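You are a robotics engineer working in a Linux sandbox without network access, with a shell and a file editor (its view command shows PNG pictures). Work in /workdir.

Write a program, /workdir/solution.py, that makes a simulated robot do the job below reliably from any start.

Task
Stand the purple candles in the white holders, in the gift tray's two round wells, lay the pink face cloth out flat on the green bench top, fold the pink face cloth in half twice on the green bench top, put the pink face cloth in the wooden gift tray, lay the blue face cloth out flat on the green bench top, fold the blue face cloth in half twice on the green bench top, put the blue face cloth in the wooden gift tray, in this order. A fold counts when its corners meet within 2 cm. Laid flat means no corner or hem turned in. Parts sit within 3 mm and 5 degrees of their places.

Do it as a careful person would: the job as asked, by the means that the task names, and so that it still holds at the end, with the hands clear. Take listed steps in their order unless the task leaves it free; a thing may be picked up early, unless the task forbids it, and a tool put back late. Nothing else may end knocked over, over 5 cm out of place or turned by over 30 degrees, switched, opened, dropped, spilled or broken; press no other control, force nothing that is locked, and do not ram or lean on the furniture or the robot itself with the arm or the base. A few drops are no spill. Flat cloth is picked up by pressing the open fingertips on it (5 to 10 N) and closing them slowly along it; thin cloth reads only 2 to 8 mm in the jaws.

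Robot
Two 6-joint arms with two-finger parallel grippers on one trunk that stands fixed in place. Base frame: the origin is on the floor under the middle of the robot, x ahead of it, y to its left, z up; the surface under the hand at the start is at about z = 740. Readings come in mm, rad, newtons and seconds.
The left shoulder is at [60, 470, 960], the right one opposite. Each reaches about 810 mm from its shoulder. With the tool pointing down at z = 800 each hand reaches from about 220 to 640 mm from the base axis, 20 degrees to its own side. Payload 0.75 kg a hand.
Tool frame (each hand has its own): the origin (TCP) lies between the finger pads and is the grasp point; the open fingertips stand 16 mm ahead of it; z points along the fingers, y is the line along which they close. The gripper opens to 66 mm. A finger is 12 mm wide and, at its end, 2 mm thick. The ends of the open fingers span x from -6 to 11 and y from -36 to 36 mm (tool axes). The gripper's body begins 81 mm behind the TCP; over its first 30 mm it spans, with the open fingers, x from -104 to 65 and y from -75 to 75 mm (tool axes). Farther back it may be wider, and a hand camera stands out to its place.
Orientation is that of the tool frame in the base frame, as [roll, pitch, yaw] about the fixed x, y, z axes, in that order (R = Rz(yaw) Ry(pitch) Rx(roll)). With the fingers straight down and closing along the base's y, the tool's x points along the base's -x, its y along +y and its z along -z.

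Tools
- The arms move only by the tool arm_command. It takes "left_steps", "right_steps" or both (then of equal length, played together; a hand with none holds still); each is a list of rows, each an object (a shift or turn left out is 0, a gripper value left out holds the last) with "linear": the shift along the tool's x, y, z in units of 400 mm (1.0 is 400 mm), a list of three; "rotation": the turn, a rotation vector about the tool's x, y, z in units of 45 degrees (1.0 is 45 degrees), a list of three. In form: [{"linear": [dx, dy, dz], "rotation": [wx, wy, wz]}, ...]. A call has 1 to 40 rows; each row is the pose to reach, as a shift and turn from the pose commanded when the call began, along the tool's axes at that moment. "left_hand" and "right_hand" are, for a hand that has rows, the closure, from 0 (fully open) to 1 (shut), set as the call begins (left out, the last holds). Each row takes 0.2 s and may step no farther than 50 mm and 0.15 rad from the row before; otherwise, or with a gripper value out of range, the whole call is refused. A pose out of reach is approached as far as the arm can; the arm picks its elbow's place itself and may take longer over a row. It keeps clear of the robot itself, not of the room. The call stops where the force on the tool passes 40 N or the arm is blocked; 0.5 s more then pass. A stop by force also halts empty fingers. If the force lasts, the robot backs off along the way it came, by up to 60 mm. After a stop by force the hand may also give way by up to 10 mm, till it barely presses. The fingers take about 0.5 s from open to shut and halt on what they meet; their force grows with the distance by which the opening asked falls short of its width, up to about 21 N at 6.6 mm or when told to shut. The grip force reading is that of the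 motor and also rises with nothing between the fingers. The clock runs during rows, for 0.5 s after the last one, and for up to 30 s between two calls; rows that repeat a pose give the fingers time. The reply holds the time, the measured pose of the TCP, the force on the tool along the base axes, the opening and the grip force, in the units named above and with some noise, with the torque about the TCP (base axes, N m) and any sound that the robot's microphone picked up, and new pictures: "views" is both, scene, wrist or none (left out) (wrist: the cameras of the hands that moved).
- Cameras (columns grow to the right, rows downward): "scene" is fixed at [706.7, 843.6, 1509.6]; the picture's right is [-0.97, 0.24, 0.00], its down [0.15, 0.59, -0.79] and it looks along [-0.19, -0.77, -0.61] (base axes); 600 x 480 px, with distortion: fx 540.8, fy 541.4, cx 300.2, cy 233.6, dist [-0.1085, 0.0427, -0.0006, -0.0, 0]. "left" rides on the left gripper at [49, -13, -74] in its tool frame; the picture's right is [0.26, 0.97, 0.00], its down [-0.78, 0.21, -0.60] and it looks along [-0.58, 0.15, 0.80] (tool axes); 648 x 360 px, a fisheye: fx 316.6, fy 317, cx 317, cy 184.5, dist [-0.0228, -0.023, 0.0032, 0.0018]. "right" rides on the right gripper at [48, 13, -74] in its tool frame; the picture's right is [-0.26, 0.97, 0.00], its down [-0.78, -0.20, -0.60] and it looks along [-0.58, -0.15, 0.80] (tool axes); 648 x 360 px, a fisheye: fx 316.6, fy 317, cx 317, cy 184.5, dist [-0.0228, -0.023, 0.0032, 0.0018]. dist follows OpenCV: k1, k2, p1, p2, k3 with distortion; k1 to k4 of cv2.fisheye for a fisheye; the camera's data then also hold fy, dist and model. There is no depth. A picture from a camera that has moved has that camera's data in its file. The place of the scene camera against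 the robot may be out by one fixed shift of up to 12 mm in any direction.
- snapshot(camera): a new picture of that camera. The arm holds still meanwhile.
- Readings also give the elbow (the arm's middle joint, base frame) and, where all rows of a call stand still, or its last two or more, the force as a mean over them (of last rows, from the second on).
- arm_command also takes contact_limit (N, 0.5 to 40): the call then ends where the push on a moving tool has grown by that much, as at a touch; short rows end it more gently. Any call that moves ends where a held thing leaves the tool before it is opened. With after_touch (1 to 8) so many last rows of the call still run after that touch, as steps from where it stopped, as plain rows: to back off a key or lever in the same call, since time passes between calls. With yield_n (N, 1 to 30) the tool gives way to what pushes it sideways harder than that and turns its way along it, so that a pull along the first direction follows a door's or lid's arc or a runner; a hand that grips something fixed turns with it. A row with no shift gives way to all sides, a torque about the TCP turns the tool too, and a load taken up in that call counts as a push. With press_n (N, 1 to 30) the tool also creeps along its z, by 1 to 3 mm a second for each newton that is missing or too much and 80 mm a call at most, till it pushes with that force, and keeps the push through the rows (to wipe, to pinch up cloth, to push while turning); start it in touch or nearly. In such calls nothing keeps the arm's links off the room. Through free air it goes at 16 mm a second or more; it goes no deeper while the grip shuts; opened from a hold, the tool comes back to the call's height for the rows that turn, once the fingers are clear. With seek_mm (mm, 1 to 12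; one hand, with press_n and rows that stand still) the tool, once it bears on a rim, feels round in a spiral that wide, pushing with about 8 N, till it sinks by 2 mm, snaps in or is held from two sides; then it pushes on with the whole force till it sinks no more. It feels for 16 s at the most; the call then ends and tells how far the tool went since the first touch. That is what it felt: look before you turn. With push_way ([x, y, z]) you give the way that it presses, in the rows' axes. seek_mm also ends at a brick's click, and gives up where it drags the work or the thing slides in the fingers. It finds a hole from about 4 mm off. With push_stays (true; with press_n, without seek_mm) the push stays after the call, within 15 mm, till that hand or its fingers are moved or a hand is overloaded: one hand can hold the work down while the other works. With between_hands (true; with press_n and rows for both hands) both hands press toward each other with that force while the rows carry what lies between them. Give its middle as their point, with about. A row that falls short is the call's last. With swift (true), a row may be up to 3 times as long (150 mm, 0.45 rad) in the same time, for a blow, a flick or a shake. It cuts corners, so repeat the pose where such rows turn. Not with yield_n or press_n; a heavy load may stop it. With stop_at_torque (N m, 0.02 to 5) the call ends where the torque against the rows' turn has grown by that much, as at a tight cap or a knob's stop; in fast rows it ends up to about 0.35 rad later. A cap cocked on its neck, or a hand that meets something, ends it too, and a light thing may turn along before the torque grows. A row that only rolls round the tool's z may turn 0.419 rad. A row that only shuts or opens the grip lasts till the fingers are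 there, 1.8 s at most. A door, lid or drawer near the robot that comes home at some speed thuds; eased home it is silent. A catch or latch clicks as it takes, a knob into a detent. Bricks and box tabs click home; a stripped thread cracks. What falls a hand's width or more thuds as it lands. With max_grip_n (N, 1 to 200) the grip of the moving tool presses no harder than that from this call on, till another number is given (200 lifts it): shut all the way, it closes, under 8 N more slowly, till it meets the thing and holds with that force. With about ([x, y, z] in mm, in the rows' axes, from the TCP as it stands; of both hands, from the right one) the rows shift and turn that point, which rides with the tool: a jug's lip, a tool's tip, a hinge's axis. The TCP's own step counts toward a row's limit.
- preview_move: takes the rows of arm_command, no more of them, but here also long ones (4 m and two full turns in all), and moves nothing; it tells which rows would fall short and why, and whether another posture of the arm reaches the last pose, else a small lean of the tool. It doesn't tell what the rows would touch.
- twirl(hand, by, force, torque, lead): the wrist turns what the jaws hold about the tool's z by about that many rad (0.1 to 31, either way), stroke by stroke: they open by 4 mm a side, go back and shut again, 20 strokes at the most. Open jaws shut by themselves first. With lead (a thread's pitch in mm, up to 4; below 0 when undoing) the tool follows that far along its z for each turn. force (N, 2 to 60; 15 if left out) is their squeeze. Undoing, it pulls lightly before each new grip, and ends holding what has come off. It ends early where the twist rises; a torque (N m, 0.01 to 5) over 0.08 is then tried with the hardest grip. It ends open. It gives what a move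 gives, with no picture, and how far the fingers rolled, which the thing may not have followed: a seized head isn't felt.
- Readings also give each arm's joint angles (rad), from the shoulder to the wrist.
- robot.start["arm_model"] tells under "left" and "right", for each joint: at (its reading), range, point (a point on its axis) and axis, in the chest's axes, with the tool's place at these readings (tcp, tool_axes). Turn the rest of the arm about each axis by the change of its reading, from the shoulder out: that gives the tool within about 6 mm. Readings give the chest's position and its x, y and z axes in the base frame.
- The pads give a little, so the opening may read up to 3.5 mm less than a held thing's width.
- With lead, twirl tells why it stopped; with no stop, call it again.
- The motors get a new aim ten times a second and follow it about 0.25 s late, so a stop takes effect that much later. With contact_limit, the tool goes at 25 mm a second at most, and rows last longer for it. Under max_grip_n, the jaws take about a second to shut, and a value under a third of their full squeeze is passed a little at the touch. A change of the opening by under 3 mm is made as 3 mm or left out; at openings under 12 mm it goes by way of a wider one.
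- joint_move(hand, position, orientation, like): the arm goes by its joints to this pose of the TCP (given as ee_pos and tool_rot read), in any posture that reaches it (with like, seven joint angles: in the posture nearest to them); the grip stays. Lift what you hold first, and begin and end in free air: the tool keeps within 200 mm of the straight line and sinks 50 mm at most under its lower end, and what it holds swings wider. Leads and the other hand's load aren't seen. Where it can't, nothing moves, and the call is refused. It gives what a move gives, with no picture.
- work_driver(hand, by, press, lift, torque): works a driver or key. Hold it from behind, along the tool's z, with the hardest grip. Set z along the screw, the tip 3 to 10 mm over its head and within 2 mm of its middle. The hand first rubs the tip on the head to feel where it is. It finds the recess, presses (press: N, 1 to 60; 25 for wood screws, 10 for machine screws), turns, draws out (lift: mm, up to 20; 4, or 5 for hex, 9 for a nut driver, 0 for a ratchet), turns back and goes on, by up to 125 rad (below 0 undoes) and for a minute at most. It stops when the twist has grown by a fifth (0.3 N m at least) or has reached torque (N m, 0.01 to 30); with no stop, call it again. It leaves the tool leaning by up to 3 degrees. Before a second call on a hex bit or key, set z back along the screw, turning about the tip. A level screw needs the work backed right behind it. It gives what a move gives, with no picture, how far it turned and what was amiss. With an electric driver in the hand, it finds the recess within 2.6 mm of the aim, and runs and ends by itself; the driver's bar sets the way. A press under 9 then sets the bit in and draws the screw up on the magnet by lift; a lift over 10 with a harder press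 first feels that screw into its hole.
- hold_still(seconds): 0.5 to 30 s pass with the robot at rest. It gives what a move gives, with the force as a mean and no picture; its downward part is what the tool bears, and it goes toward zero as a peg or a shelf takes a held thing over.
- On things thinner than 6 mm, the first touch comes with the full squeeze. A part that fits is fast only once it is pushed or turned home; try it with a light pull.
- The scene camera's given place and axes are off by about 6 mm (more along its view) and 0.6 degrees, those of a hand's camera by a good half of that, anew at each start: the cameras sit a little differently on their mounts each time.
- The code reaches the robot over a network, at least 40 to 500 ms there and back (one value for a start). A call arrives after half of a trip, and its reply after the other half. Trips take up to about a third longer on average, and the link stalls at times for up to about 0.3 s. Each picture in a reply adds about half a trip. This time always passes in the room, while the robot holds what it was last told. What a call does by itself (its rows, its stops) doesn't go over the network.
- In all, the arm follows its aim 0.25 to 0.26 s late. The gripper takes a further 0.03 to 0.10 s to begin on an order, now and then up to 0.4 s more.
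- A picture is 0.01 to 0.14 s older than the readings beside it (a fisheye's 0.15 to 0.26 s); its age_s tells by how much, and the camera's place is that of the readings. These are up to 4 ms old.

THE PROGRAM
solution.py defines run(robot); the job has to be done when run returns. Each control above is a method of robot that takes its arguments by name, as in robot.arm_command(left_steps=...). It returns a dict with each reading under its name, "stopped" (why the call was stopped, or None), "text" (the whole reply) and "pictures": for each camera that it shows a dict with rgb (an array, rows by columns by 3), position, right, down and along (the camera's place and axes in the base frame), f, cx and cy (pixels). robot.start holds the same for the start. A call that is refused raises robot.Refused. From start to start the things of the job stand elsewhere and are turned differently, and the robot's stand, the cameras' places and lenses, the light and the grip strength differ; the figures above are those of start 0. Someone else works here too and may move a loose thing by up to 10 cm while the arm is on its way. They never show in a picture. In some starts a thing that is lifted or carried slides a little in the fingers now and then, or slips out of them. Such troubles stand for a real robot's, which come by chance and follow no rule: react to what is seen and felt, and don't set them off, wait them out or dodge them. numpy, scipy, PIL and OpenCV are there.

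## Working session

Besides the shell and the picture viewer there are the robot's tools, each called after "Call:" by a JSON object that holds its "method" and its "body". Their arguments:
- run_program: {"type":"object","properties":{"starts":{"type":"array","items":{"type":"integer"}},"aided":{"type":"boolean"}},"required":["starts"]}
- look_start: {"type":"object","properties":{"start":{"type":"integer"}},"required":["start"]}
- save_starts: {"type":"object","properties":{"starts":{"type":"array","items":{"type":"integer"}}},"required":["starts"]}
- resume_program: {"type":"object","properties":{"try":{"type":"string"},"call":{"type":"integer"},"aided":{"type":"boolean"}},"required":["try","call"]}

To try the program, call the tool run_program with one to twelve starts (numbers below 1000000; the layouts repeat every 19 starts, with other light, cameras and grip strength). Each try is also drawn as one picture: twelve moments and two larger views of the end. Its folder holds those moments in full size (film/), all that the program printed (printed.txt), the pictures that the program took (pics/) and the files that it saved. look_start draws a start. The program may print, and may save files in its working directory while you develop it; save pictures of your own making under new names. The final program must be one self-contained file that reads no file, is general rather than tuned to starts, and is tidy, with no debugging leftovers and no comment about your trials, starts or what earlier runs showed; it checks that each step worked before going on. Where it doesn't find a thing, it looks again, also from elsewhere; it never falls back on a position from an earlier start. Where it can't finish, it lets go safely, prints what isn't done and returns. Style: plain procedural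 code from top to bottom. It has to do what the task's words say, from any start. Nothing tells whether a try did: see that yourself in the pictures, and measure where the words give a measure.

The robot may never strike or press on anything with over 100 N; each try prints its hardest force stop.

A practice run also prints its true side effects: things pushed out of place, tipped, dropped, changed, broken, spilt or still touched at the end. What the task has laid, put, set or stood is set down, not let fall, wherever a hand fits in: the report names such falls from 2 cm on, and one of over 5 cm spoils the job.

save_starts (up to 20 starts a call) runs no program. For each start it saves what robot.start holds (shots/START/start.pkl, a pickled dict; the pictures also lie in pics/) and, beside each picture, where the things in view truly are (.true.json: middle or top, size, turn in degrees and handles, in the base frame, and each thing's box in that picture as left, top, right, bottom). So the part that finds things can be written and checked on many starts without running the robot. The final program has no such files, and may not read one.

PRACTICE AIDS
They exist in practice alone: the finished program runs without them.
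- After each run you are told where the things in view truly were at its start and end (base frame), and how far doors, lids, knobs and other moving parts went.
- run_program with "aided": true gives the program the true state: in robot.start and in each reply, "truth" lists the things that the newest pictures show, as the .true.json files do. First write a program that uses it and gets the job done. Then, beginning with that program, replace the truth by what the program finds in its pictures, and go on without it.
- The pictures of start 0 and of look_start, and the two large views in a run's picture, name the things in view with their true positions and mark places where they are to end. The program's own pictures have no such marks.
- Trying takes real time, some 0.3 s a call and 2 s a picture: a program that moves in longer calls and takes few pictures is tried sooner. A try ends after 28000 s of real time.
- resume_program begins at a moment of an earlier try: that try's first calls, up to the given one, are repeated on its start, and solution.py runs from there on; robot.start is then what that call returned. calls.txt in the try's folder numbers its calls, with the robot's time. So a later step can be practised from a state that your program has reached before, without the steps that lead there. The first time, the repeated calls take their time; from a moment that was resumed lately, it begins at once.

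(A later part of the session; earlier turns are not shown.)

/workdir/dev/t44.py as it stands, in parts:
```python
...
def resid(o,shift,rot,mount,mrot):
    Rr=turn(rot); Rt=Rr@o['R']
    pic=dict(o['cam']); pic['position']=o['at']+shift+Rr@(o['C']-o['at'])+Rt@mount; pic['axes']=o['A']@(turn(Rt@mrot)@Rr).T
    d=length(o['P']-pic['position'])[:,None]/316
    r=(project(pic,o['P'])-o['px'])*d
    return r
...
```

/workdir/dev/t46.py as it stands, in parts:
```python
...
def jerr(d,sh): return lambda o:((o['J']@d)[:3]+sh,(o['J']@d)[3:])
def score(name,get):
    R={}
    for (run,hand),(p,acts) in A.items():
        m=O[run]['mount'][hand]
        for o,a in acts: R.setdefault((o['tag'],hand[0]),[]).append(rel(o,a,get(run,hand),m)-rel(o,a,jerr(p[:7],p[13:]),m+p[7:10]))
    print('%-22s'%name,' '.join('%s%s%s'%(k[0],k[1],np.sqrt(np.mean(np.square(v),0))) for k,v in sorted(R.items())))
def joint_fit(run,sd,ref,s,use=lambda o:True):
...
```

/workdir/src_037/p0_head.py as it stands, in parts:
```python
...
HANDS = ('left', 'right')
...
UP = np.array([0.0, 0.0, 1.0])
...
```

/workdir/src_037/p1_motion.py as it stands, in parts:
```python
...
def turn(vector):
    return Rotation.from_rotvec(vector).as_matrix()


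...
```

```bash
cd /workdir; sed -n 155,185p src/p5_cloth.py; cat dev/t45.py; cat dev/t44.py; cat dev/t43.py
```

```text
        go(hand, pose, speed=25.0, grip=opening, rest=1, **pressing([hand], V['force']))
    stay([hand], 4 if V['grip'] > 100 else 6, grip=0.0, max_grip_n=V['grip'], **pressing([hand], V['force']))
    dbg('scooped', hand, 'z %.1f depth %.1f' % (lowest, (tip_of(rig[hand]['pose'])[:2] - edge['place']) @ inward), 'W', rig[hand]['width'], 'lean %.2f' % lean)
    return holding([hand])


# ---------------------------------------------------------------- laying a cloth out flat

def work_line():
    """The y of a flat cloth's middle: beside the tray, far enough from it for the cameras to see its edge."""
    gap = 46.0 if world['eye'][1] < world['tray'][1] else 36.0
    return max(world['tray'][1] + TRAY_HALF[1] + gap + CLOTH / 2, -40.0)


def drag_out(hand):
    """Let the cloth hang from one hand and draw it out along the bench; gives the doubt about the place let go."""
    start, thin = max(world['tray'][1] + TRAY_HALF[1] + 55.0, -45.0), rig[hand]['width'] < THIN
    end = min(start + 355.0, world['bench'][1, 1] - 40.0) if hand == 'left' else start + 150.0
    pose = rig[hand]['pose']
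    lifted = [raised(hand, 190.0 if pose[1] > start - 100.0 else 340.0), reaching(hand, at_height([385.0, start + 60.0], 375.0), 0.0)]
    drawn = [reaching(hand, at_height([385.0, y], height), 0.0)
             for y, height in ((start, 360.0), ((start + end) / 2, 185.0), (end, 10.0))]
    if carry([{hand: pose} for pose in lifted], speed=200.0):
        carry([{hand: pose} for pose in drawn], speed=170.0)
    let_go_of_cloth([hand], 50.0)
    return [(rig[hand]['pose'][:2], 0.65 if thin else 0.45)]


def facing_pair(middle, height, spacing):
    """Poses of both hands that hold a hem across the robot's front."""
    lean = next(lean for lean in np.arange(0.25 if height > 100.0 else 0.15, 1.5, 0.05) if 2 * hand_extent(lean) + 20.0 < spacing)
from t44 import *
import re
# pseudo-truth fits with a global sag term
def allfits(sag):
    tot=0; P={}
    for hand in HANDS:
        for run,d in O.items():
            obs=[o for o in d['obs'] if o['hand']==hand and o['tag'][0]!='T']
            if len(obs)<6: continue
            p,r=fit(obs,d['mount'][hand],'joint',lambda o:True,sag); P[run,hand]=(p,r,obs)
            tot+=sum(np.log1p((x**2).sum(1).mean()/4) for x in r)
    return tot,P
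for run,d in O.items():
    for o in d['obs']: prep(o,d['model'][o['hand']])
if __name__=='__main__':
  for sag in ([0,0,0,0,0,0,0],[0,.005,0,0,0,0,0],[0,-.005,0,0,0,0,0],[0,0,0,.01,0,0,0],[0,0,0,-.01,0,0,0],[0,0,0,0,.05,.05,0],[0,0,0,0,-.05,-.05,0]):
    t,P=allfits(np.array(sag)); print(sag,t,flush=True)
  t,P=allfits(np.zeros(7))
  X=np.array([np.r_[np.degrees(p[[0,1,3,4,5,6]]),p[13:16]] for (r,h),(p,_,_) in P.items()]); np.set_printoptions(precision=2); print(X.mean(0),X.std(0)); print(np.corrcoef(X.T))
  R={}
  for (run,h),(p,r,obs) in P.items():
    for o,x in zip(obs,r): R.setdefault((h,o['tag']),[]).append(x.mean(0))
  for k,v in sorted(R.items()): print(k,len(v),np.mean(v,0),np.std(v,0))
from t3 import *
from scipy.optimize import least_squares
np.set_printoptions(precision=1, suppress=True, linewidth=220)
O=pickle.load(open('obs.pkl','rb'))
def fk(model,q):
    pts=np.array(model['point']+[model['tcp']],float); ax=np.array(model['axis'],float); R=np.eye(3)
    for j,ch in enumerate(q-np.array(model['at'])):
        r=turn(ax[j]*ch); pts[j:]=pts[j]+(pts[j:]-pts[j])@r.T; ax[j:]=ax[j:]@r.T; R=r@R
    return pts,ax,R
def prep(o,model):
    pts,ax,R=fk(model,o['q']); o['J']=np.vstack([np.cross(ax,pts[-1]-pts[:-1]).T,ax.T])
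    # gravity torque shapes: masses at elbow, wrist, hand
    cm=[(1.0,pts[3],3),(0.6,pts[5],5),(0.7,(pts[5]+pts[7])/2,7)]
    o['g']=np.array([sum(m*np.cross(c-pts[j],[0,0,-1.])@ax[j] for m,c,k in cm if j<k) for j in range(7)])/500
    c=o['cam']; o['A']=np.array([c['right'],c['down'],c['along']]); o['C']=np.array(c['position'])
    wr=pts[5]-pts[1]; o['plane']=turn(UP*bearing(wr))
def resid(o,shift,rot,mount,mrot):
    Rr=turn(rot); Rt=Rr@o['R']
    pic=dict(o['cam']); pic['position']=o['at']+shift+Rr@(o['C']-o['at'])+Rt@mount; pic['axes']=o['A']@(turn(Rt@mrot)@Rr).T
    d=length(o['P']-pic['position'])[:,None]/316
    r=(project(pic,o['P'])-o['px'])*d
    return r
def fit(obs,mount,kind,use,sag=np.zeros(7)):
    sd={'joint':np.r_[[0.04]*7,1.5,1.5,1.5,[0.006]*3,3,3,3],'plane':np.r_[[0.06]*3,8,8,5,1,1.5,1.5,1.5,[0.006]*3,1e-3,1e-3,1e-3]}[kind]
    def res(p,o):
        if kind=='joint': m=o['J']@(p[:7]+sag*o['g']); return resid(o,m[:3]+p[13:16],m[3:],mount+p[7:10],p[10:13])
        return resid(o,p[3:6],o['plane']@p[:3],mount+p[7:10],p[10:13])
    def f(p): return np.r_[np.concatenate([res(p,o).ravel()/(2*np.sqrt(len(o['P'])/8+0.9)) for o in obs if use(o)]),p/sd]
    p=least_squares(f,np.zeros(16),x_scale=sd,loss='soft_l1').x
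    return p,[res(p,o) for o in obs]
if __name__=='__main__':
    for hand in HANDS:
      for kind in ('plane','joint'):
       for un,use in (('tray',lambda o:o['tag']=='tray'),('all',lambda o:True)):
        R={}
        for run,d in O.items():
            obs=[o for o in d['obs'] if o['hand']==hand]
            for o in obs: prep(o,d['model'][hand])
            if len(obs)<8: continue
            p,r=fit(obs,d['mount'][hand],kind,use)
            for o,x in zip(obs,r): R.setdefault(o['tag'],[]).append(np.sqrt((x**2).sum(1).mean()))
            if kind=='joint' and un=='all': print(run,hand,len(obs),np.degrees(p[:7]),p[7:10],np.degrees(p[10:13]),p[13:])
        print(hand,kind,un,' '.join('%s:%.1f/%.1f'%(k,np.median(v),np.sqrt(np.mean(np.square(v)))) for k,v in sorted(R.items())))
"""collect observations of known points by the wrist cameras"""
from t3 import *
import vs2, re
def nums(s): return np.array([float(v) for v in re.findall(r'-?\d+\.?\d*',s)])
OUT={}
for run in sorted(glob.glob('../runs/036*')+glob.glob('../runs/037*')):
    L=load(run); D=open(run+'/dbg.txt').read().split('\n'); obs=[]
    def add(n,hand,px,P,tag):
        e=L[n]; obs.append(dict(n=n,hand=hand,q=np.array(e[hand+'_joint angles']),at=np.array(e[hand+'_ee_pos']),R=Rotation.from_euler('xyz',e[hand+'_tool_rot']).as_matrix(),cam=e['pics'][hand],px=np.array(px),P=np.array(P),tag=tag,W=e[hand+'_width'],tilt=np.array(e['rig'][hand]['tilt']),shift=np.array(e['rig'][hand]['shift'])))
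    # tray views
    ns=[n for n,e in enumerate(L) if 'scene' in e['pics'] and n>4][0]
    for n,e in enumerate(L[:ns]):
        for hand in e['pics']:
            if hand=='scene' or n==0: continue
            restore(L[ns]); take_readings(e)
            nxt=L[n+1] if 'rig' in L[n+1] else None
            T=[t for x in L[:ns+1] for t in x.get('truth') or [] if t['name']=='wooden gift tray' and 'centre' in t]
            pic=picture(hand,reply_of(run,L,n))
            m,c=align_tray(pic,rig[hand]['pose'][:3],np.array([0.02,0.02,0.03,8,8,4.]))
            E=tray_edges(pic)[::4,0]; px=project(pic,displaced(E,m,rig[hand]['pose'][:3])); loc=to_tray(E)
            ok=(px>5).all(1)&(px<[640,355]).all(1)
            world['tray']=np.array([T[0]['centre'][0],T[0]['centre'][1],np.radians(T[0]['yaw']+90)])
            if c>80: add(n,hand,px[ok],from_tray(loc[ok]),'tray')
    stage=None; k=0
    for l in D:
        m=re.match(r'\[(\d+) (\d+)s\] (.*)',l)
        if not m: continue
        n,x=int(m.group(1)),m.group(3)
        if x.startswith('TRUTH folds'): stage=int(x.split()[2]); name=x.split()[3]; k=0; flat=False
        if x.startswith('VARIANTS'): flat=True
        if x.startswith('SCOOPV'): k=10
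        if x.startswith('quiet sight left') or x.startswith('quiet sight right'):
            hand=x.split()[2]; v=nums(x.split(hand)[1]); place=v[:2]+v[2:4]; k+=1
            if stage==0 and not flat or v[4]<0.9 or stage==3 or (stage,k) in ((1,3),(2,13)): continue
            T=[t for t in L[n].get('truth') or [] if t['name'].startswith(name)]
            if not T: continue
            c=np.array(T[0]['own_corners']); near=c[(length(c[:,:2]-place)<45)&(c[:,2]<(775 if stage==2 else 762))]
            if not len(near) or np.ptp(near[:,:2],axis=0).max()>25: continue
            out=np.sign(place-np.array(T[0]['centre'][:2])); P=(near[:,:2]*out).max(0)*out
            z=near[(near[:,:2]*out).argmax(0),2].mean()
            restore(L[n]); pic=picture(hand,reply_of(run,L,n))
            tag={0:'F1'+'ffnngg'[min(k,6)-1],1:'F2'+'fneg'[min(k,4)-1],2:'T'+{1:'c',11:'f',12:'n'}.get(k,'?')}[stage]
            add(n,hand,[project(pic,at_height(place,2.7))],[np.r_[P,z]],tag)
    last=[e for e in L if 'rig' in e][-1]
    OUT[run.split('/')[-1]]=dict(obs=obs,model={h:last['rig'][h]['model'] for h in HANDS},mount={h:np.array(last['rig'][h]['mount']) for h in HANDS})
    print(run,len(obs),flush=True)
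pickle.dump(OUT,open('obs.pkl','wb'))
```

```bash
cd /workdir; cat dev/t3.py dev/mock.py; cat dev/vs2.py; cat dev/t48.py
```

```text
from off import *
def restore(e):
    rig.clear(); world.clear()
    def arr(v):
        if isinstance(v, dict): return {k: arr(x) for k, x in v.items()}
        if isinstance(v, list):
            try: return np.array(v, float) if v and v[0] is not None and not isinstance(v[0], str) else v
            except Exception: return v
        return v
    rig.update(arr(e['rig'])); world.update(arr(e['world']))
    world['filled'] = e['world'].get('filled')
    take_readings(e)
if __name__ == '__main__':
    run = sys.argv[1]; L = load(run); ims = []
    for n in map(int, sys.argv[3:]):
        e = L[n]; restore(e); cam = [c for c in e['pics'] if c != 'scene'][0]
        pic = picture(cam, reply_of(run, L, n))
        im = cv2.resize(pic['rgb'][:, :, ::-1].copy(), None, fx=2, fy=2, interpolation=cv2.INTER_CUBIC)
        im = np.clip(255*(im/255.)**0.7,0,255).astype(np.uint8)
        ims.append(im[60:660, 300:1000])
    tile(ims, int(sys.argv[2]))
"""dry run of cloth moves on an ideal robot without vision"""
import sys, json, numpy as np
NS={}; src=open('/workdir/solution.py').read().split('# ======== development only')[0]; exec(compile(src,'sol','exec'),NS)
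from scipy.spatial.transform import Rotation
from off import start_of, load
import traceback as _tb
NS.update(dbg=lambda *a:print('    ',a[-1]) if a[0]=='scooped' else None,tell=lambda *a:None,_CLK=[0],_tb=_tb)
class Bot:
    def __init__(s,start): s.start=start; s.r={k:v for k,v in start.items() if k!='pictures'}; s.t=0; s.Refused=Exception
    def hold_still(s,seconds): return s.r
    def arm_command(s,**k):
        s.r=dict(s.r,stopped=None)
        for h in ('left','right'):
            if h+'_steps' in k:
                rows=k[h+'_steps']; assert 1<=len(rows)<=40
                a=np.array([[0]*6]+[r['linear']+r['rotation'] for r in rows]); d=np.diff(a,axis=0)
                assert np.linalg.norm(d[:,:3],axis=1).max()*400<50,'step'; 
                q=Rotation.from_rotvec(a[:,3:]*np.pi/4); assert (q[:-1].inv()*q[1:]).magnitude().max()<0.15,'turn'
                R=NS['rig'][h]['sent_axes']; s.r[h+'_ee_pos']=np.array(s.r[h+'_ee_pos'])+R@a[-1,:3]*400
                s.r[h+'_tool_rot']=(Rotation.from_matrix(R)*q[-1]*Rotation.from_matrix(R).inv()*Rotation.from_euler('xyz',s.r[h+'_tool_rot'])).as_euler('xyz')
                if h+'_hand' in k: s.r[h+'_width']=max(3.0,66*(1-k[h+'_hand']))
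                n=len(rows)
        s.t+=0.2*n+0.8
        return s.r
def setup(run='029_start1',n=111):
    e=load('/workdir/runs/'+run)[n]; bot=Bot(start_of(int(run.split('start')[1]))); NS['set_up'](bot)
    NS['world'].update(tray=np.array(e['world']['tray']),bench=np.array(e['world']['bench']),filled=['candle']*2,eye=np.array([700,800,1500.]))
    NS['picture']=lambda *a:{}; NS['sight_hold']=lambda *a,**k:True; NS['PLAY']=NS['PLAY']*0
    old=NS['move']
    def move(paths,*a,**k):
        for h,ps in paths.items():
            for p in ps:
                w=NS['wrist_offset'](h,*NS['as_read'](h,p))
                if np.linalg.norm(w)>600: print('   far',h,p.round(2),np.linalg.norm(w).round(),_tb.extract_stack()[-3].name,_tb.extract_stack()[-4].name)
        return old(paths,*a,**k)
    NS['move']=move
    return bot
sh=lambda m,s:{'middle':np.array(m,float),'axes':np.eye(2),'sides':np.array(s,float),'misfit':5}
if __name__=='__main__':
    for run,n in (('029_start1',111),('029_start8',156)):
        bot=setup(run,n); g=NS; g['RNG'][0]=np.random.default_rng(0); y=g['work_line']()
        for k in range(5):
            g['pick_variants'](); t=bot.t; g['park']()
            r=[g['fold_once']('pink',sh([411,y],[257,257]))]; g['park'](); pass
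            r+=[g['fold_again']('pink',sh([385,y],[129,265]))]; p=g['rig']['left']['pose'].round(); g['park'](); g['check_views']('pink',sh([385,p[1]+70],[132,132]),2,'right')
            r+=[g['put_in_tray']('pink',sh([385,p[1]+70],[132,132]),True),g['put_in_tray']('pink',sh([385,p[1]+70],[132,132]))]; g['park'](); m=g['from_tray']([106,0,0])[:2]; g['check_views']('pink',sh(m,[132,132]),3,'right'); g['take_out']('pink',sh(m,[132,132]))
            print(g['V'],r,p[:2],round(bot.t-t))
"""vs2.py RUN: folds and tray scoops"""
import sys, glob, re, ast, numpy as np
from vs import rd, spread
def load(prefix):
    F=[]; S=[]
    for run in sorted(glob.glob(f'/workdir/runs/{prefix}*'),key=lambda r:(r.split('/')[-1][:3],int(r.split('start')[1].split('_')[0]))):
        e=None; s=None; c0=None; last2=None
        for l in open(run+'/dbg.txt'):
            m=re.match(r'\[(\d+) (\d+)s\] (.*)',l)
            if not m: continue
            n,t,x=m.groups(); n=int(n)
            if x.startswith('TRUTH folds 0'):
                c0=rd(x); e=None; s=None; nm=x.split()[3]
            elif x.startswith('VARIANTS'):
                c=c0; o=np.argsort(c[:,0]); near,far=o[:2],o[2:]
                nr,nl=near[np.argsort(c[near,1])]; fr,fl=far[np.argsort(c[far,1])]
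                e=dict(run=run.split('/')[-1],n=n,pw=[],sw=[],N={},V=ast.literal_eval(x[9:]),name=nm); F.append(e); idx=[nr,fr,fl,nl]; e['flat']=c[idx]; s=None
            elif e is None: continue
            elif x.startswith('SCOOPV'):
                s=dict(run=e['run'],n=n,V=ast.literal_eval(x[7:]),before=last2,N={},stop=0); S.append(s)
            elif x.startswith('TRUTH'):
                tag=x.split()[1]+(x.split()[2] if x.split()[1]=='folds' else '')
                c=rd(x)[idx]
                if tag=='folds2': last2=c
                if s is not None:
                    if tag not in s: s[tag]=c; s['N'][tag]=n
                elif tag not in e: e[tag]=c; e['N'][tag]=n
            elif x.startswith('pinched'): e['pw'].append(float(x.split()[-1]))
            elif x.startswith('scooped'):
                d=s if s is not None else e
                d['w']=float(x.split(' W ')[1].split()[0]); d['depth']=float(x.split('depth ')[1].split()[0]); d['z']=float(x.split(' z ')[1].split()[0]); d['lean']=float(x.split()[-1]); d['N']['sc']=n
            elif x.startswith('goals'): e['g']=ast.literal_eval(x.split('gathered')[1].strip())
            elif x.startswith('lifted W'): s['lw']=float(x.split()[-1])
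            elif x.startswith('STOPPED') and 'force' in x and 'as much' not in x: (s if s is not None else e)['stop']=n
            elif 'CARRY FAILED' in x: (s if s is not None else e)['slip']=n
    return F,S
if __name__=='__main__':
    f=lambda v:'%3d,%3d'%(v[0],v[1])
    F,S=load(sys.argv[1])
    for e in sorted(F,key=lambda e:e['V'].get('slack',0)):
        s='%s %3d %s sl%2d '%(e['run'][9:].rjust(3),e['n'],e['name'][0],e['V'].get('slack',0))+' '.join('%.1f'%w for w in e['pw'])
        if 'folds1' in e:
            c=e['folds1']; s+=' g%-8s F1 L %s R %s'%(str(e.get('g')).replace(' ',''),f(c[2]-c[3]),f(c[1]-c[0]))
        if 'w' in e: s+=' | w%.1f'%e['w']
        if 'folds2' in e:
            c=e['folds2']; s+=' '+' '.join(f(c[k]-c[0]) for k in (1,2,3))+' (%d)'%spread(c)
        if 'slip' in e: s+=' SLIP'
        if 'stop' in e: s+=' STOP%d'%e['stop']
        print(s)
    print()
    for e in sorted(S,key=lambda e:(e['V']['s3'],e['V']['grip3'],e['V']['down'],e['V']['up'])):
        V=e['V']; s='%s %3d %s g%3d d%.2f u%.2f (%2d)'%(e['run'][9:].rjust(3),e['n'],V['s3'],V['grip3'],V['down'],V['up'],spread(e['before']))
        if 'w' in e: s+=' z%4.1f d%4.1f l%.2f w%4.1f'%(e['z'],e['depth'],e['lean'],e['w'])
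        if 'lifted' in e: s+=' lw%4.1f z %s (%d)'%(e['lw'],e['lifted'][:,2].astype(int).tolist(),spread(e['lifted']))
        for k in ('folds2','folds3'):
            if k in e: s+=' %s(%d)'%(k,spread(e[k])); break
        if 'slip' in e: s+=' SLIP'
        if e['stop']: s+=' STOP%d'%e['stop']
        print(s)
from t3 import *
import vs2, re
def nums(s): return np.array([float(v) for v in re.findall(r'-?\d+\.?\d*',s)])
def cases(prefix,tag='checkb'):
    out=[]
    for run in sorted(glob.glob('../runs/'+prefix+'*')):
        L=None; D=open(run+'/dbg.txt').read().split('\n')
        for k,l in enumerate(D):
            if 'TRUTH '+tag in l:
                L=L or load(run); n=int(l[1:].split()[0]); v=nums([x for x in D[k:k+3] if '] corner' in x][0].split('corner')[1]); name=l.split()[4]
                c=np.array([t for t in L[n]['truth'] if t['name'].startswith(name)][0]['own_corners'])
                out.append(dict(run=run,L=L,n=n,name=name,place=v[:2],yaw=v[2],c=c,tray=c[:,1].mean()<-150))
    return out
def measure(pic,name,place,yaw,foot,thr=0.03,r=3):
    axes=np.array([heading(yaw),heading(yaw+np.pi/2)]); local=grid((-30,-30),(55,55),0.5); points=place+local@axes
    log=cv2.GaussianBlur(pic['log'],(0,0),0.6)
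    slope=np.sqrt(sum((cv2.Sobel(log,cv2.CV_32F,*d)**2).sum(2) for d in ((1,0),(0,1))))/8
    cloth=cloth_colour(pic,name)
    g=plan_view(pic,slope,points,foot+25.0,1.0)
    smooth=cv2.erode(((g<thr)&(plan_view(pic,cloth,points,foot+25.0)>0.5)).astype(np.uint8),np.ones((2*r+1,2*r+1)))
    count,labels=cv2.connectedComponents(smooth,connectivity=4)
    inner=labels[(local>28).all(-1)]; top=labels==np.bincount(inner[inner>0],minlength=1).argmax()
    tc=local[top][local[top].sum(1).argmin()]-(r*0.5+1.5)
    sil=biggest_patch(cv2.morphologyEx((cloth_plan(pic,name,points,foot+5.0)>0.5).astype(np.uint8),cv2.MORPH_OPEN,np.ones((5,5))))
    P=local[sil]; S=np.array([P[(P@heading(a)).argmin()] for a in (0.35,0.785,1.22)])
    C=np.vstack([S,tc]); im=plan_view(pic,pic['rgb'],points,foot+25.0)[:,:,::-1]; im=np.clip(255*(im/255.)**0.7,0,255).astype(np.uint8).copy()
    cv2.drawContours(im,cv2.findContours(top.astype(np.uint8),cv2.RETR_LIST,cv2.CHAIN_APPROX_NONE)[0],-1,(0,255,255),1)
    return C,length(C[:,None]-C).max(),im,axes,sil
if __name__=='__main__':
    E=cases(sys.argv[1]); ims=[]
    for k,e in enumerate(E):
        restore(e['L'][e['n']]); pic=picture('right',reply_of(e['run'],e['L'],e['n']))
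        C,sp,im,axes,sil=measure(pic,e['name'],e['place'],e['yaw'],5.0*e['tray'],float(sys.argv[2]))
        c=e['c']; t=(c[:,:2]-e['place'])@axes.T; true=vs2.spread(c)
        print(k,e['run'][-2:],e['n'],'T' if e['tray'] else ' ','est %.0f true %.0f'%(sp,true),' '.join('%d,%d'%tuple(p) for p in C-C[3]),'|',' '.join('%d,%d,%d'%(*p,z-740) for p,z in zip(t-t[(t.sum(1)*0+c[:,2]).argmax()],c[:,2])))
        for p in C[:3]: cv2.circle(im,(int(p[1]*2+60),int(p[0]*2+60)),2,(255,255,255),1)
        cv2.circle(im,(int(C[3,1]*2+60),int(C[3,0]*2+60)),2,(0,0,255),1)
        cv2.putText(im,'%d %d/%d'%(k,sp,true),(3,165),0,0.45,(255,255,255),1); ims.append(im)
    tile(ims,10)
```

```bash
cd /workdir/dev; cat > t49.py <<'E'
from t46 import *
print({k:np.round(v,2).tolist() for k,v in O['037_start21']['model']['left'].items() if k in('axis','at','range')})
print({k:np.round(v,2).tolist() for k,v in O['037_start21']['model']['right'].items() if k in('axis','at','range')})
def jf(run,sd,refs,s,sg,syaw=0.015):
    d=O[run]; obs=[o for o in d['obs'] if o['tag']=='tray']
    Jr={h:np.cross(ax,pts[-1]-pts[:-1]).T for h in HANDS for pts,ax,_ in [fk(d['model'][h],np.array(refs[h]))]}
    sig=np.r_[sd,sd,10,10,syaw]
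    def f(x):
        out=[x/sig]; t=x[-3:]
        for k,h in enumerate(HANDS):
            p=x[10*k:10*k+10]; out.append((Jr[h]@p[:7]+p[7:10])/s)
            for o in obs:
                if o['hand']==h:
                    m=o['J']@p[:7]; c=o['P'].mean(0); oo=dict(o,P=(o['P']-c)@turn(UP*t[2]).T+c+[t[0],t[1],0])
                    out.append(resid(oo,m[:3]+p[7:10],m[3:],d['mount'][h],np.zeros(3)).ravel()/(sg*np.sqrt(len(o['P'])/8)))
        return np.concatenate(out)
    x=least_squares(f,np.zeros(23),x_scale=sig).x
    return {h:jerr(x[10*k:10*k+7],x[10*k+7:10*k+10]) for k,h in enumerate(HANDS)}
sd=np.array([.016,.008,.001,.01,.05,.03,.05,5,3,1.5])
C={run:joint_fit(run,sd,[0.3,0.25,0,1.9,0,1,0],2) for run in O}; score('old',lambda run,hand:C[run][hand])
for nm,a,b,sg,sy in (('+- 1',.3,-.3,1,.015),('+- 2',.3,-.3,2,.015),('+- 3',.3,-.3,3,.015),('++ 2',.3,.3,2,.015),('00 2',0,0,2,.015),('-+ 2',-.3,.3,2,.015),('+- 2 y0',.3,-.3,2,.0001),('++ 2 y0',.3,.3,2,.0001),('66 2',.6,.6,2,.015)):
    refs={'left':[a,0.25,0,1.9,0,1,0],'right':[b,0.25,0,1.9,0,1,0]}
    C={run:jf(run,sd,refs,2,sg,sy) for run in O}; score(nm,lambda run,hand:C[run][hand])
E
time python3 t49.py
```

```text
{'at': [0.69, 0.03, 0.0, 1.52, -0.0, 1.61, 0.68], 'range': [[-3.05, 3.05], [-1.82, 1.22], [0.0, 0.0], [0.03, 3.11], [-3.05, 3.05], [-1.83, 2.2], [-3.05, 3.05]], 'axis': [[0.0, 0.0, -1.0], [0.63, 0.77, 0.0], [0.0, 0.0, 0.0], [0.63, 0.77, 0.0], [-0.77, 0.63, -0.02], [0.63, 0.77, 0.0], [0.01, -0.01, 1.0]]}
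{'at': [1.0, 0.72, 0.0, 0.73, 0.0, 1.71, 0.99], 'range': [[-3.05, 3.05], [-1.82, 1.22], [0.0, 0.0], [0.03, 3.11], [-3.05, 3.05], [-1.83, 2.2], [-3.05, 3.05]], 'axis': [[0.0, 0.0, 1.0], [-0.84, 0.54, 0.0], [0.0, 0.0, 0.0], [-0.84, 0.54, 0.0], [0.54, 0.83, 0.12], [-0.84, 0.54, 0.0], [-0.01, -0.01, -1.0]]}
old                    F1gl[1.4 1.2 1. ] F1gr[0.6 0.8 0.6] F1nl[0.9 1.5 1.4] F1nr[0.7 1.  1. ] F2gl[1.  1.  1.2] F2nl[1.3 1.8 0.9] Tnr[0.7 0.8 1. ]
+- 1                   F1gl[1.4 1.3 1. ] F1gr[0.6 0.8 0.6] F1nl[0.9 1.5 1.4] F1nr[0.7 1.  1. ] F2gl[1.  1.1 1.3] F2nl[1.4 1.8 0.9] Tnr[0.8 0.7 1. ]
+- 2                   F1gl[1.5 1.2 1.3] F1gr[0.6 0.8 0.8] F1nl[0.9 1.7 1.7] F1nr[0.7 1.1 1.3] F2gl[1.  0.9 1.6] F2nl[1.4 1.7 1.2] Tnr[0.8 1.  1.2]
+- 3                   F1gl[1.7 1.2 1.6] F1gr[0.8 0.8 1. ] F1nl[0.9 1.9 2.1] F1nr[0.7 1.3 1.6] F2gl[1.1 0.9 1.7] F2nl[1.5 1.8 1.4] Tnr[0.9 1.3 1.5]
++ 2                   F1gl[1.5 1.2 1.3] F1gr[0.6 0.8 0.8] F1nl[0.9 1.7 1.7] F1nr[0.7 1.1 1.2] F2gl[1.  1.  1.5] F2nl[1.4 1.6 1.1] Tnr[0.8 0.9 1.2]
00 2                   F1gl[1.5 1.2 1.3] F1gr[0.6 0.8 0.8] F1nl[0.9 1.7 1.7] F1nr[0.7 1.1 1.3] F2gl[1.  0.9 1.5] F2nl[1.3 1.7 1.2] Tnr[0.8 0.9 1.2]
-+ 2                   F1gl[1.5 1.2 1.3] F1gr[0.6 0.8 0.8] F1nl[0.9 1.7 1.7] F1nr[0.7 1.1 1.2] F2gl[1.  0.9 1.4] F2nl[1.3 1.6 1.1] Tnr[0.8 0.9 1.2]
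+- 2 y0                F1gl[1.5 1.2 1.3] F1gr[0.6 0.8 0.8] F1nl[0.9 1.6 1.7] F1nr[0.7 1.1 1.3] F2gl[1.  0.9 1.6] F2nl[1.4 1.7 1.2] Tnr[0.7 0.9 1.2]
++ 2 y0                F1gl[1.5 1.2 1.3] F1gr[0.6 0.7 0.8] F1nl[0.9 1.7 1.7] F1nr[0.7 1.1 1.2] F2gl[1.1 0.9 1.5] F2nl[1.4 1.6 1.1] Tnr[0.7 0.9 1.2]
66 2                   F1gl[1.5 1.2 1.3] F1gr[0.6 0.8 0.7] F1nl[0.9 1.9 1.7] F1nr[0.7 1.1 1.2] F2gl[1.1 1.  1.5] F2nl[1.5 1.6 1.1] Tnr[0.8 1.  1.2]
real	0m11.367s
user	0m11.331s
sys	0m0.119s
```

```bash
cd /workdir; grep -h '] held' runs/036*/dbg.txt runs/037*/dbg.txt | awk '{print $4,int($5/5)*5}' | sort -k1,1 -k2,2n | uniq -c | tr '\n' ';'; echo; grep -n 'held\|STOP\|sight\|mouth\|] in\|] down' runs/037_start30/dbg.txt | head -50 | cut -c1-170
```

```text
      3 candle 15;      4 candle 20;      3 candle 25;      7 candle 30;     34 candle 35;     64 candle 40;    100 candle 45;     55 candle 50;     15 candle 55;      3 candle 60;      1 holder 10;      2 holder 15;      3 holder 20;      4 holder 25;      4 holder 30;      7 holder 35;     16 holder 40;     65 holder 45;     63 holder 50;     65 holder 55;     25 holder 60;      4 holder 65;      4 holder 70;
5:[6 19s] quiet sight 108 [-0.5 -0.6 -1.1] [ 5.  -1.8  0.9]
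15:[13 32s] held holder 49 [  0.6   0.4 -10.1] [-0.  -0.5] top [307.9 -46.9 807.9] [0.8 0.4]
16:[16 38s] held holder 15 [  0.6   0.4 -10.1] [-0.  -0.5] top [ 332.5 -324.5  827.6] [ 0.7 -0.4]
17:[16 38s] quiet sight 64 [ 0.1 -0.1 -0.3] [-1.  -1.8 -2. ]
18:[16 38s] mouth [31, 32] [ 0.1 -0.6  0. ] foot [-0.5  3.  17.9]
19:[17 39s] held holder 22 [  0.6   0.4 -10.1] [-0.  -0.5] top [ 333.5 -325.4  819.4] [0.2 0.9]
20:[17 39s] quiet sight 58 [-0.3 -0.3 -0.1] [ 0.6 -0.7 -0.5]
21:[17 39s] mouth [27, 28] [-0.3  0.4  0. ] foot [-0.7  0.2  8.4]
24:[20 43s] STOPPED stopped in row 3 (right hand): the force on the tool changed by as much as was asked; the commanded pose now l
25:[20 43s] held holder 20 [  0.6   0.4 -10.1] [-0.  -0.5] top [ 332.2 -324.9  810.9] [3.  0.7]
26:[20 43s] in [-1.9  0.1  1.3]
27:[22 46s] held holder 11 [  0.6   0.4 -10.1] [-0.  -0.5] top [ 334.4 -324.5  830.8] [ 1.1 -0.7]
28:[22 46s] quiet sight 63 [0.3 0.2 0.5] [-2.5 -2.   0. ]
29:[22 46s] mouth [33, 33] [ 0.2 -0.   0. ] foot [ 3.4  2.7 18.1]
30:[23 48s] held holder 29 [-0.  -0.  -5.6] [ 1.3 -1.1] top [ 331.8 -325.6  814.9] [-0.7 -0.7]
31:[23 48s] quiet sight 53 [-0.2 -0.1 -0.2] [1.1 0.  0.2]
32:[23 48s] mouth [0, 0] [0. 0. 0.] foot [-2.7  0.6  2.7]
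35:[26 52s] STOPPED stopped in row 2 (right hand): the force on the tool changed by as much as was asked; the commanded pose now l
36:[26 52s] held holder 29 [ 1.4 -0.3 -7.4] [ 0.9 -0.7] top [ 334.3 -325.6  817.3] [-0.   0.4]
37:[26 52s] in [ 0.5 -0.5  5.3]
38:[28 54s] held holder 27 [ 1.4 -0.3 -7.4] [ 0.9 -0.7] top [ 331.4 -325.   827.1] [-1.  -0.4]
39:[28 54s] quiet sight 61 [0.1 0.1 0.4] [ 3.3 -0.5 -0.4]
40:[28 54s] mouth [0, 0] [0. 0. 0.] foot [-4.3  0.4 14.9]
41:[29 56s] held holder 24 [ 1.4 -0.3 -7.4] [ 0.9 -0.7] top [ 332.3 -323.   822.6] [1.  0.5]
42:[29 56s] quiet sight 57 [ 0.  -0.1 -0.1] [ 0.5 -0.   0.4]
43:[29 56s] mouth [20, 21] [-0.1 -0.1 -0. ] foot [-0.7  1.8  8.8]
48:[34 62s] STOPPED stopped in row 2 (right hand): the force on the tool changed by as much as was asked; the commanded pose now l
49:[34 62s] held holder 30 [ 0.5  1.2 -6.4] [-0.   1.8] top [ 335.  -324.1  813.1] [1.1 2.5]
50:[34 62s] in [ 0.5 -0.6  1.2]
51:[36 65s] held holder 26 [ 0.5  1.2 -6.4] [-0.   1.8] top [ 334.6 -326.8  827.5] [-0.2  0. ]
52:[36 65s] quiet sight 64 [0.1 0.2 0.1] [ 3.2 -1.3  0.6]
53:[36 65s] mouth [14, 13] [0.1 0.  0. ] foot [-2.7 -0.3 15.8]
54:[37 67s] held holder 16 [ 0.5  1.2 -6.4] [-0.   1.8] top [ 336.5 -324.5  820.4] [-1.4  0.4]
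55:[37 67s] quiet sight 63 [-0.  -0.   0.1] [ 2.3 -0.1 -0.3]
56:[37 67s] mouth [30, 28] [-0.1  0.  -0. ] foot [0.  0.9 8.8]
58:[39 69s] STOPPED stopped in row 3 (right hand): the force on the tool changed by as much as was asked; the commanded pose now l
59:[39 69s] held holder 32 [ 1.2  1.8 -6.7] [-2.5  4. ] top [ 332.1 -324.2  814.5] [2.6 2. ]
60:[39 69s] in [-3.8 -0.3  2.6]
61:[44 77s] STOPPED stopped in row 4 (right hand): the force on the tool changed by as much as was asked; the commanded pose now l
73:[55 96s] held holder 63 [ -0.1   0.4 -11.9] [-0.1 -1.2] top [326.2 -22.2 814.6] [1.2 0.4]
74:[58 101s] held holder 47 [ -1.2  -0.4 -11.6] [-1.  -1.3] top [ 342.  -327.8  827.4] [ 0.6 -0.4]
75:[58 101s] quiet sight 34 [ 0.4  0.1 -0.8] [ 5.9  3.5 -1.4]
76:[58 101s] mouth [2, 4] [ 0.1 -0.4 -0. ] foot [-4.1 -1.7 16.7]
77:[59 103s] held holder 54 [ -0.8  -0.8 -11.2] [-1.  -1.1] top [ 338.8 -328.9  821.2] [0.8 0.4]
78:[59 103s] quiet sight 27 [ 0.1 -0.  -0.1] [-1.  -0.6 -0.3]
79:[59 103s] mouth [4, 3] [-0.4  0.6 -0. ] foot [-1.3 -0.7  9.2]
80:[63 110s] STOPPED stopped in row 4 (right hand): the force on the tool changed by as much as was asked; the commanded pose now l
92:[74 129s] held holder 57 [  1.3   0.4 -10.8] [-0.3 -0.5] top [328.  -23.3 814. ] [1.1 0.7]
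93:[77 134s] held holder 48 [  0.4  -0.4 -10.8] [-0.5 -0.5] top [ 336.3 -329.7  824. ] [0.7 0.3]
94:[77 134s] quiet sight 28 [ 0.3  0.1 -0. ] [-2.  -0.6 -0.1]
```

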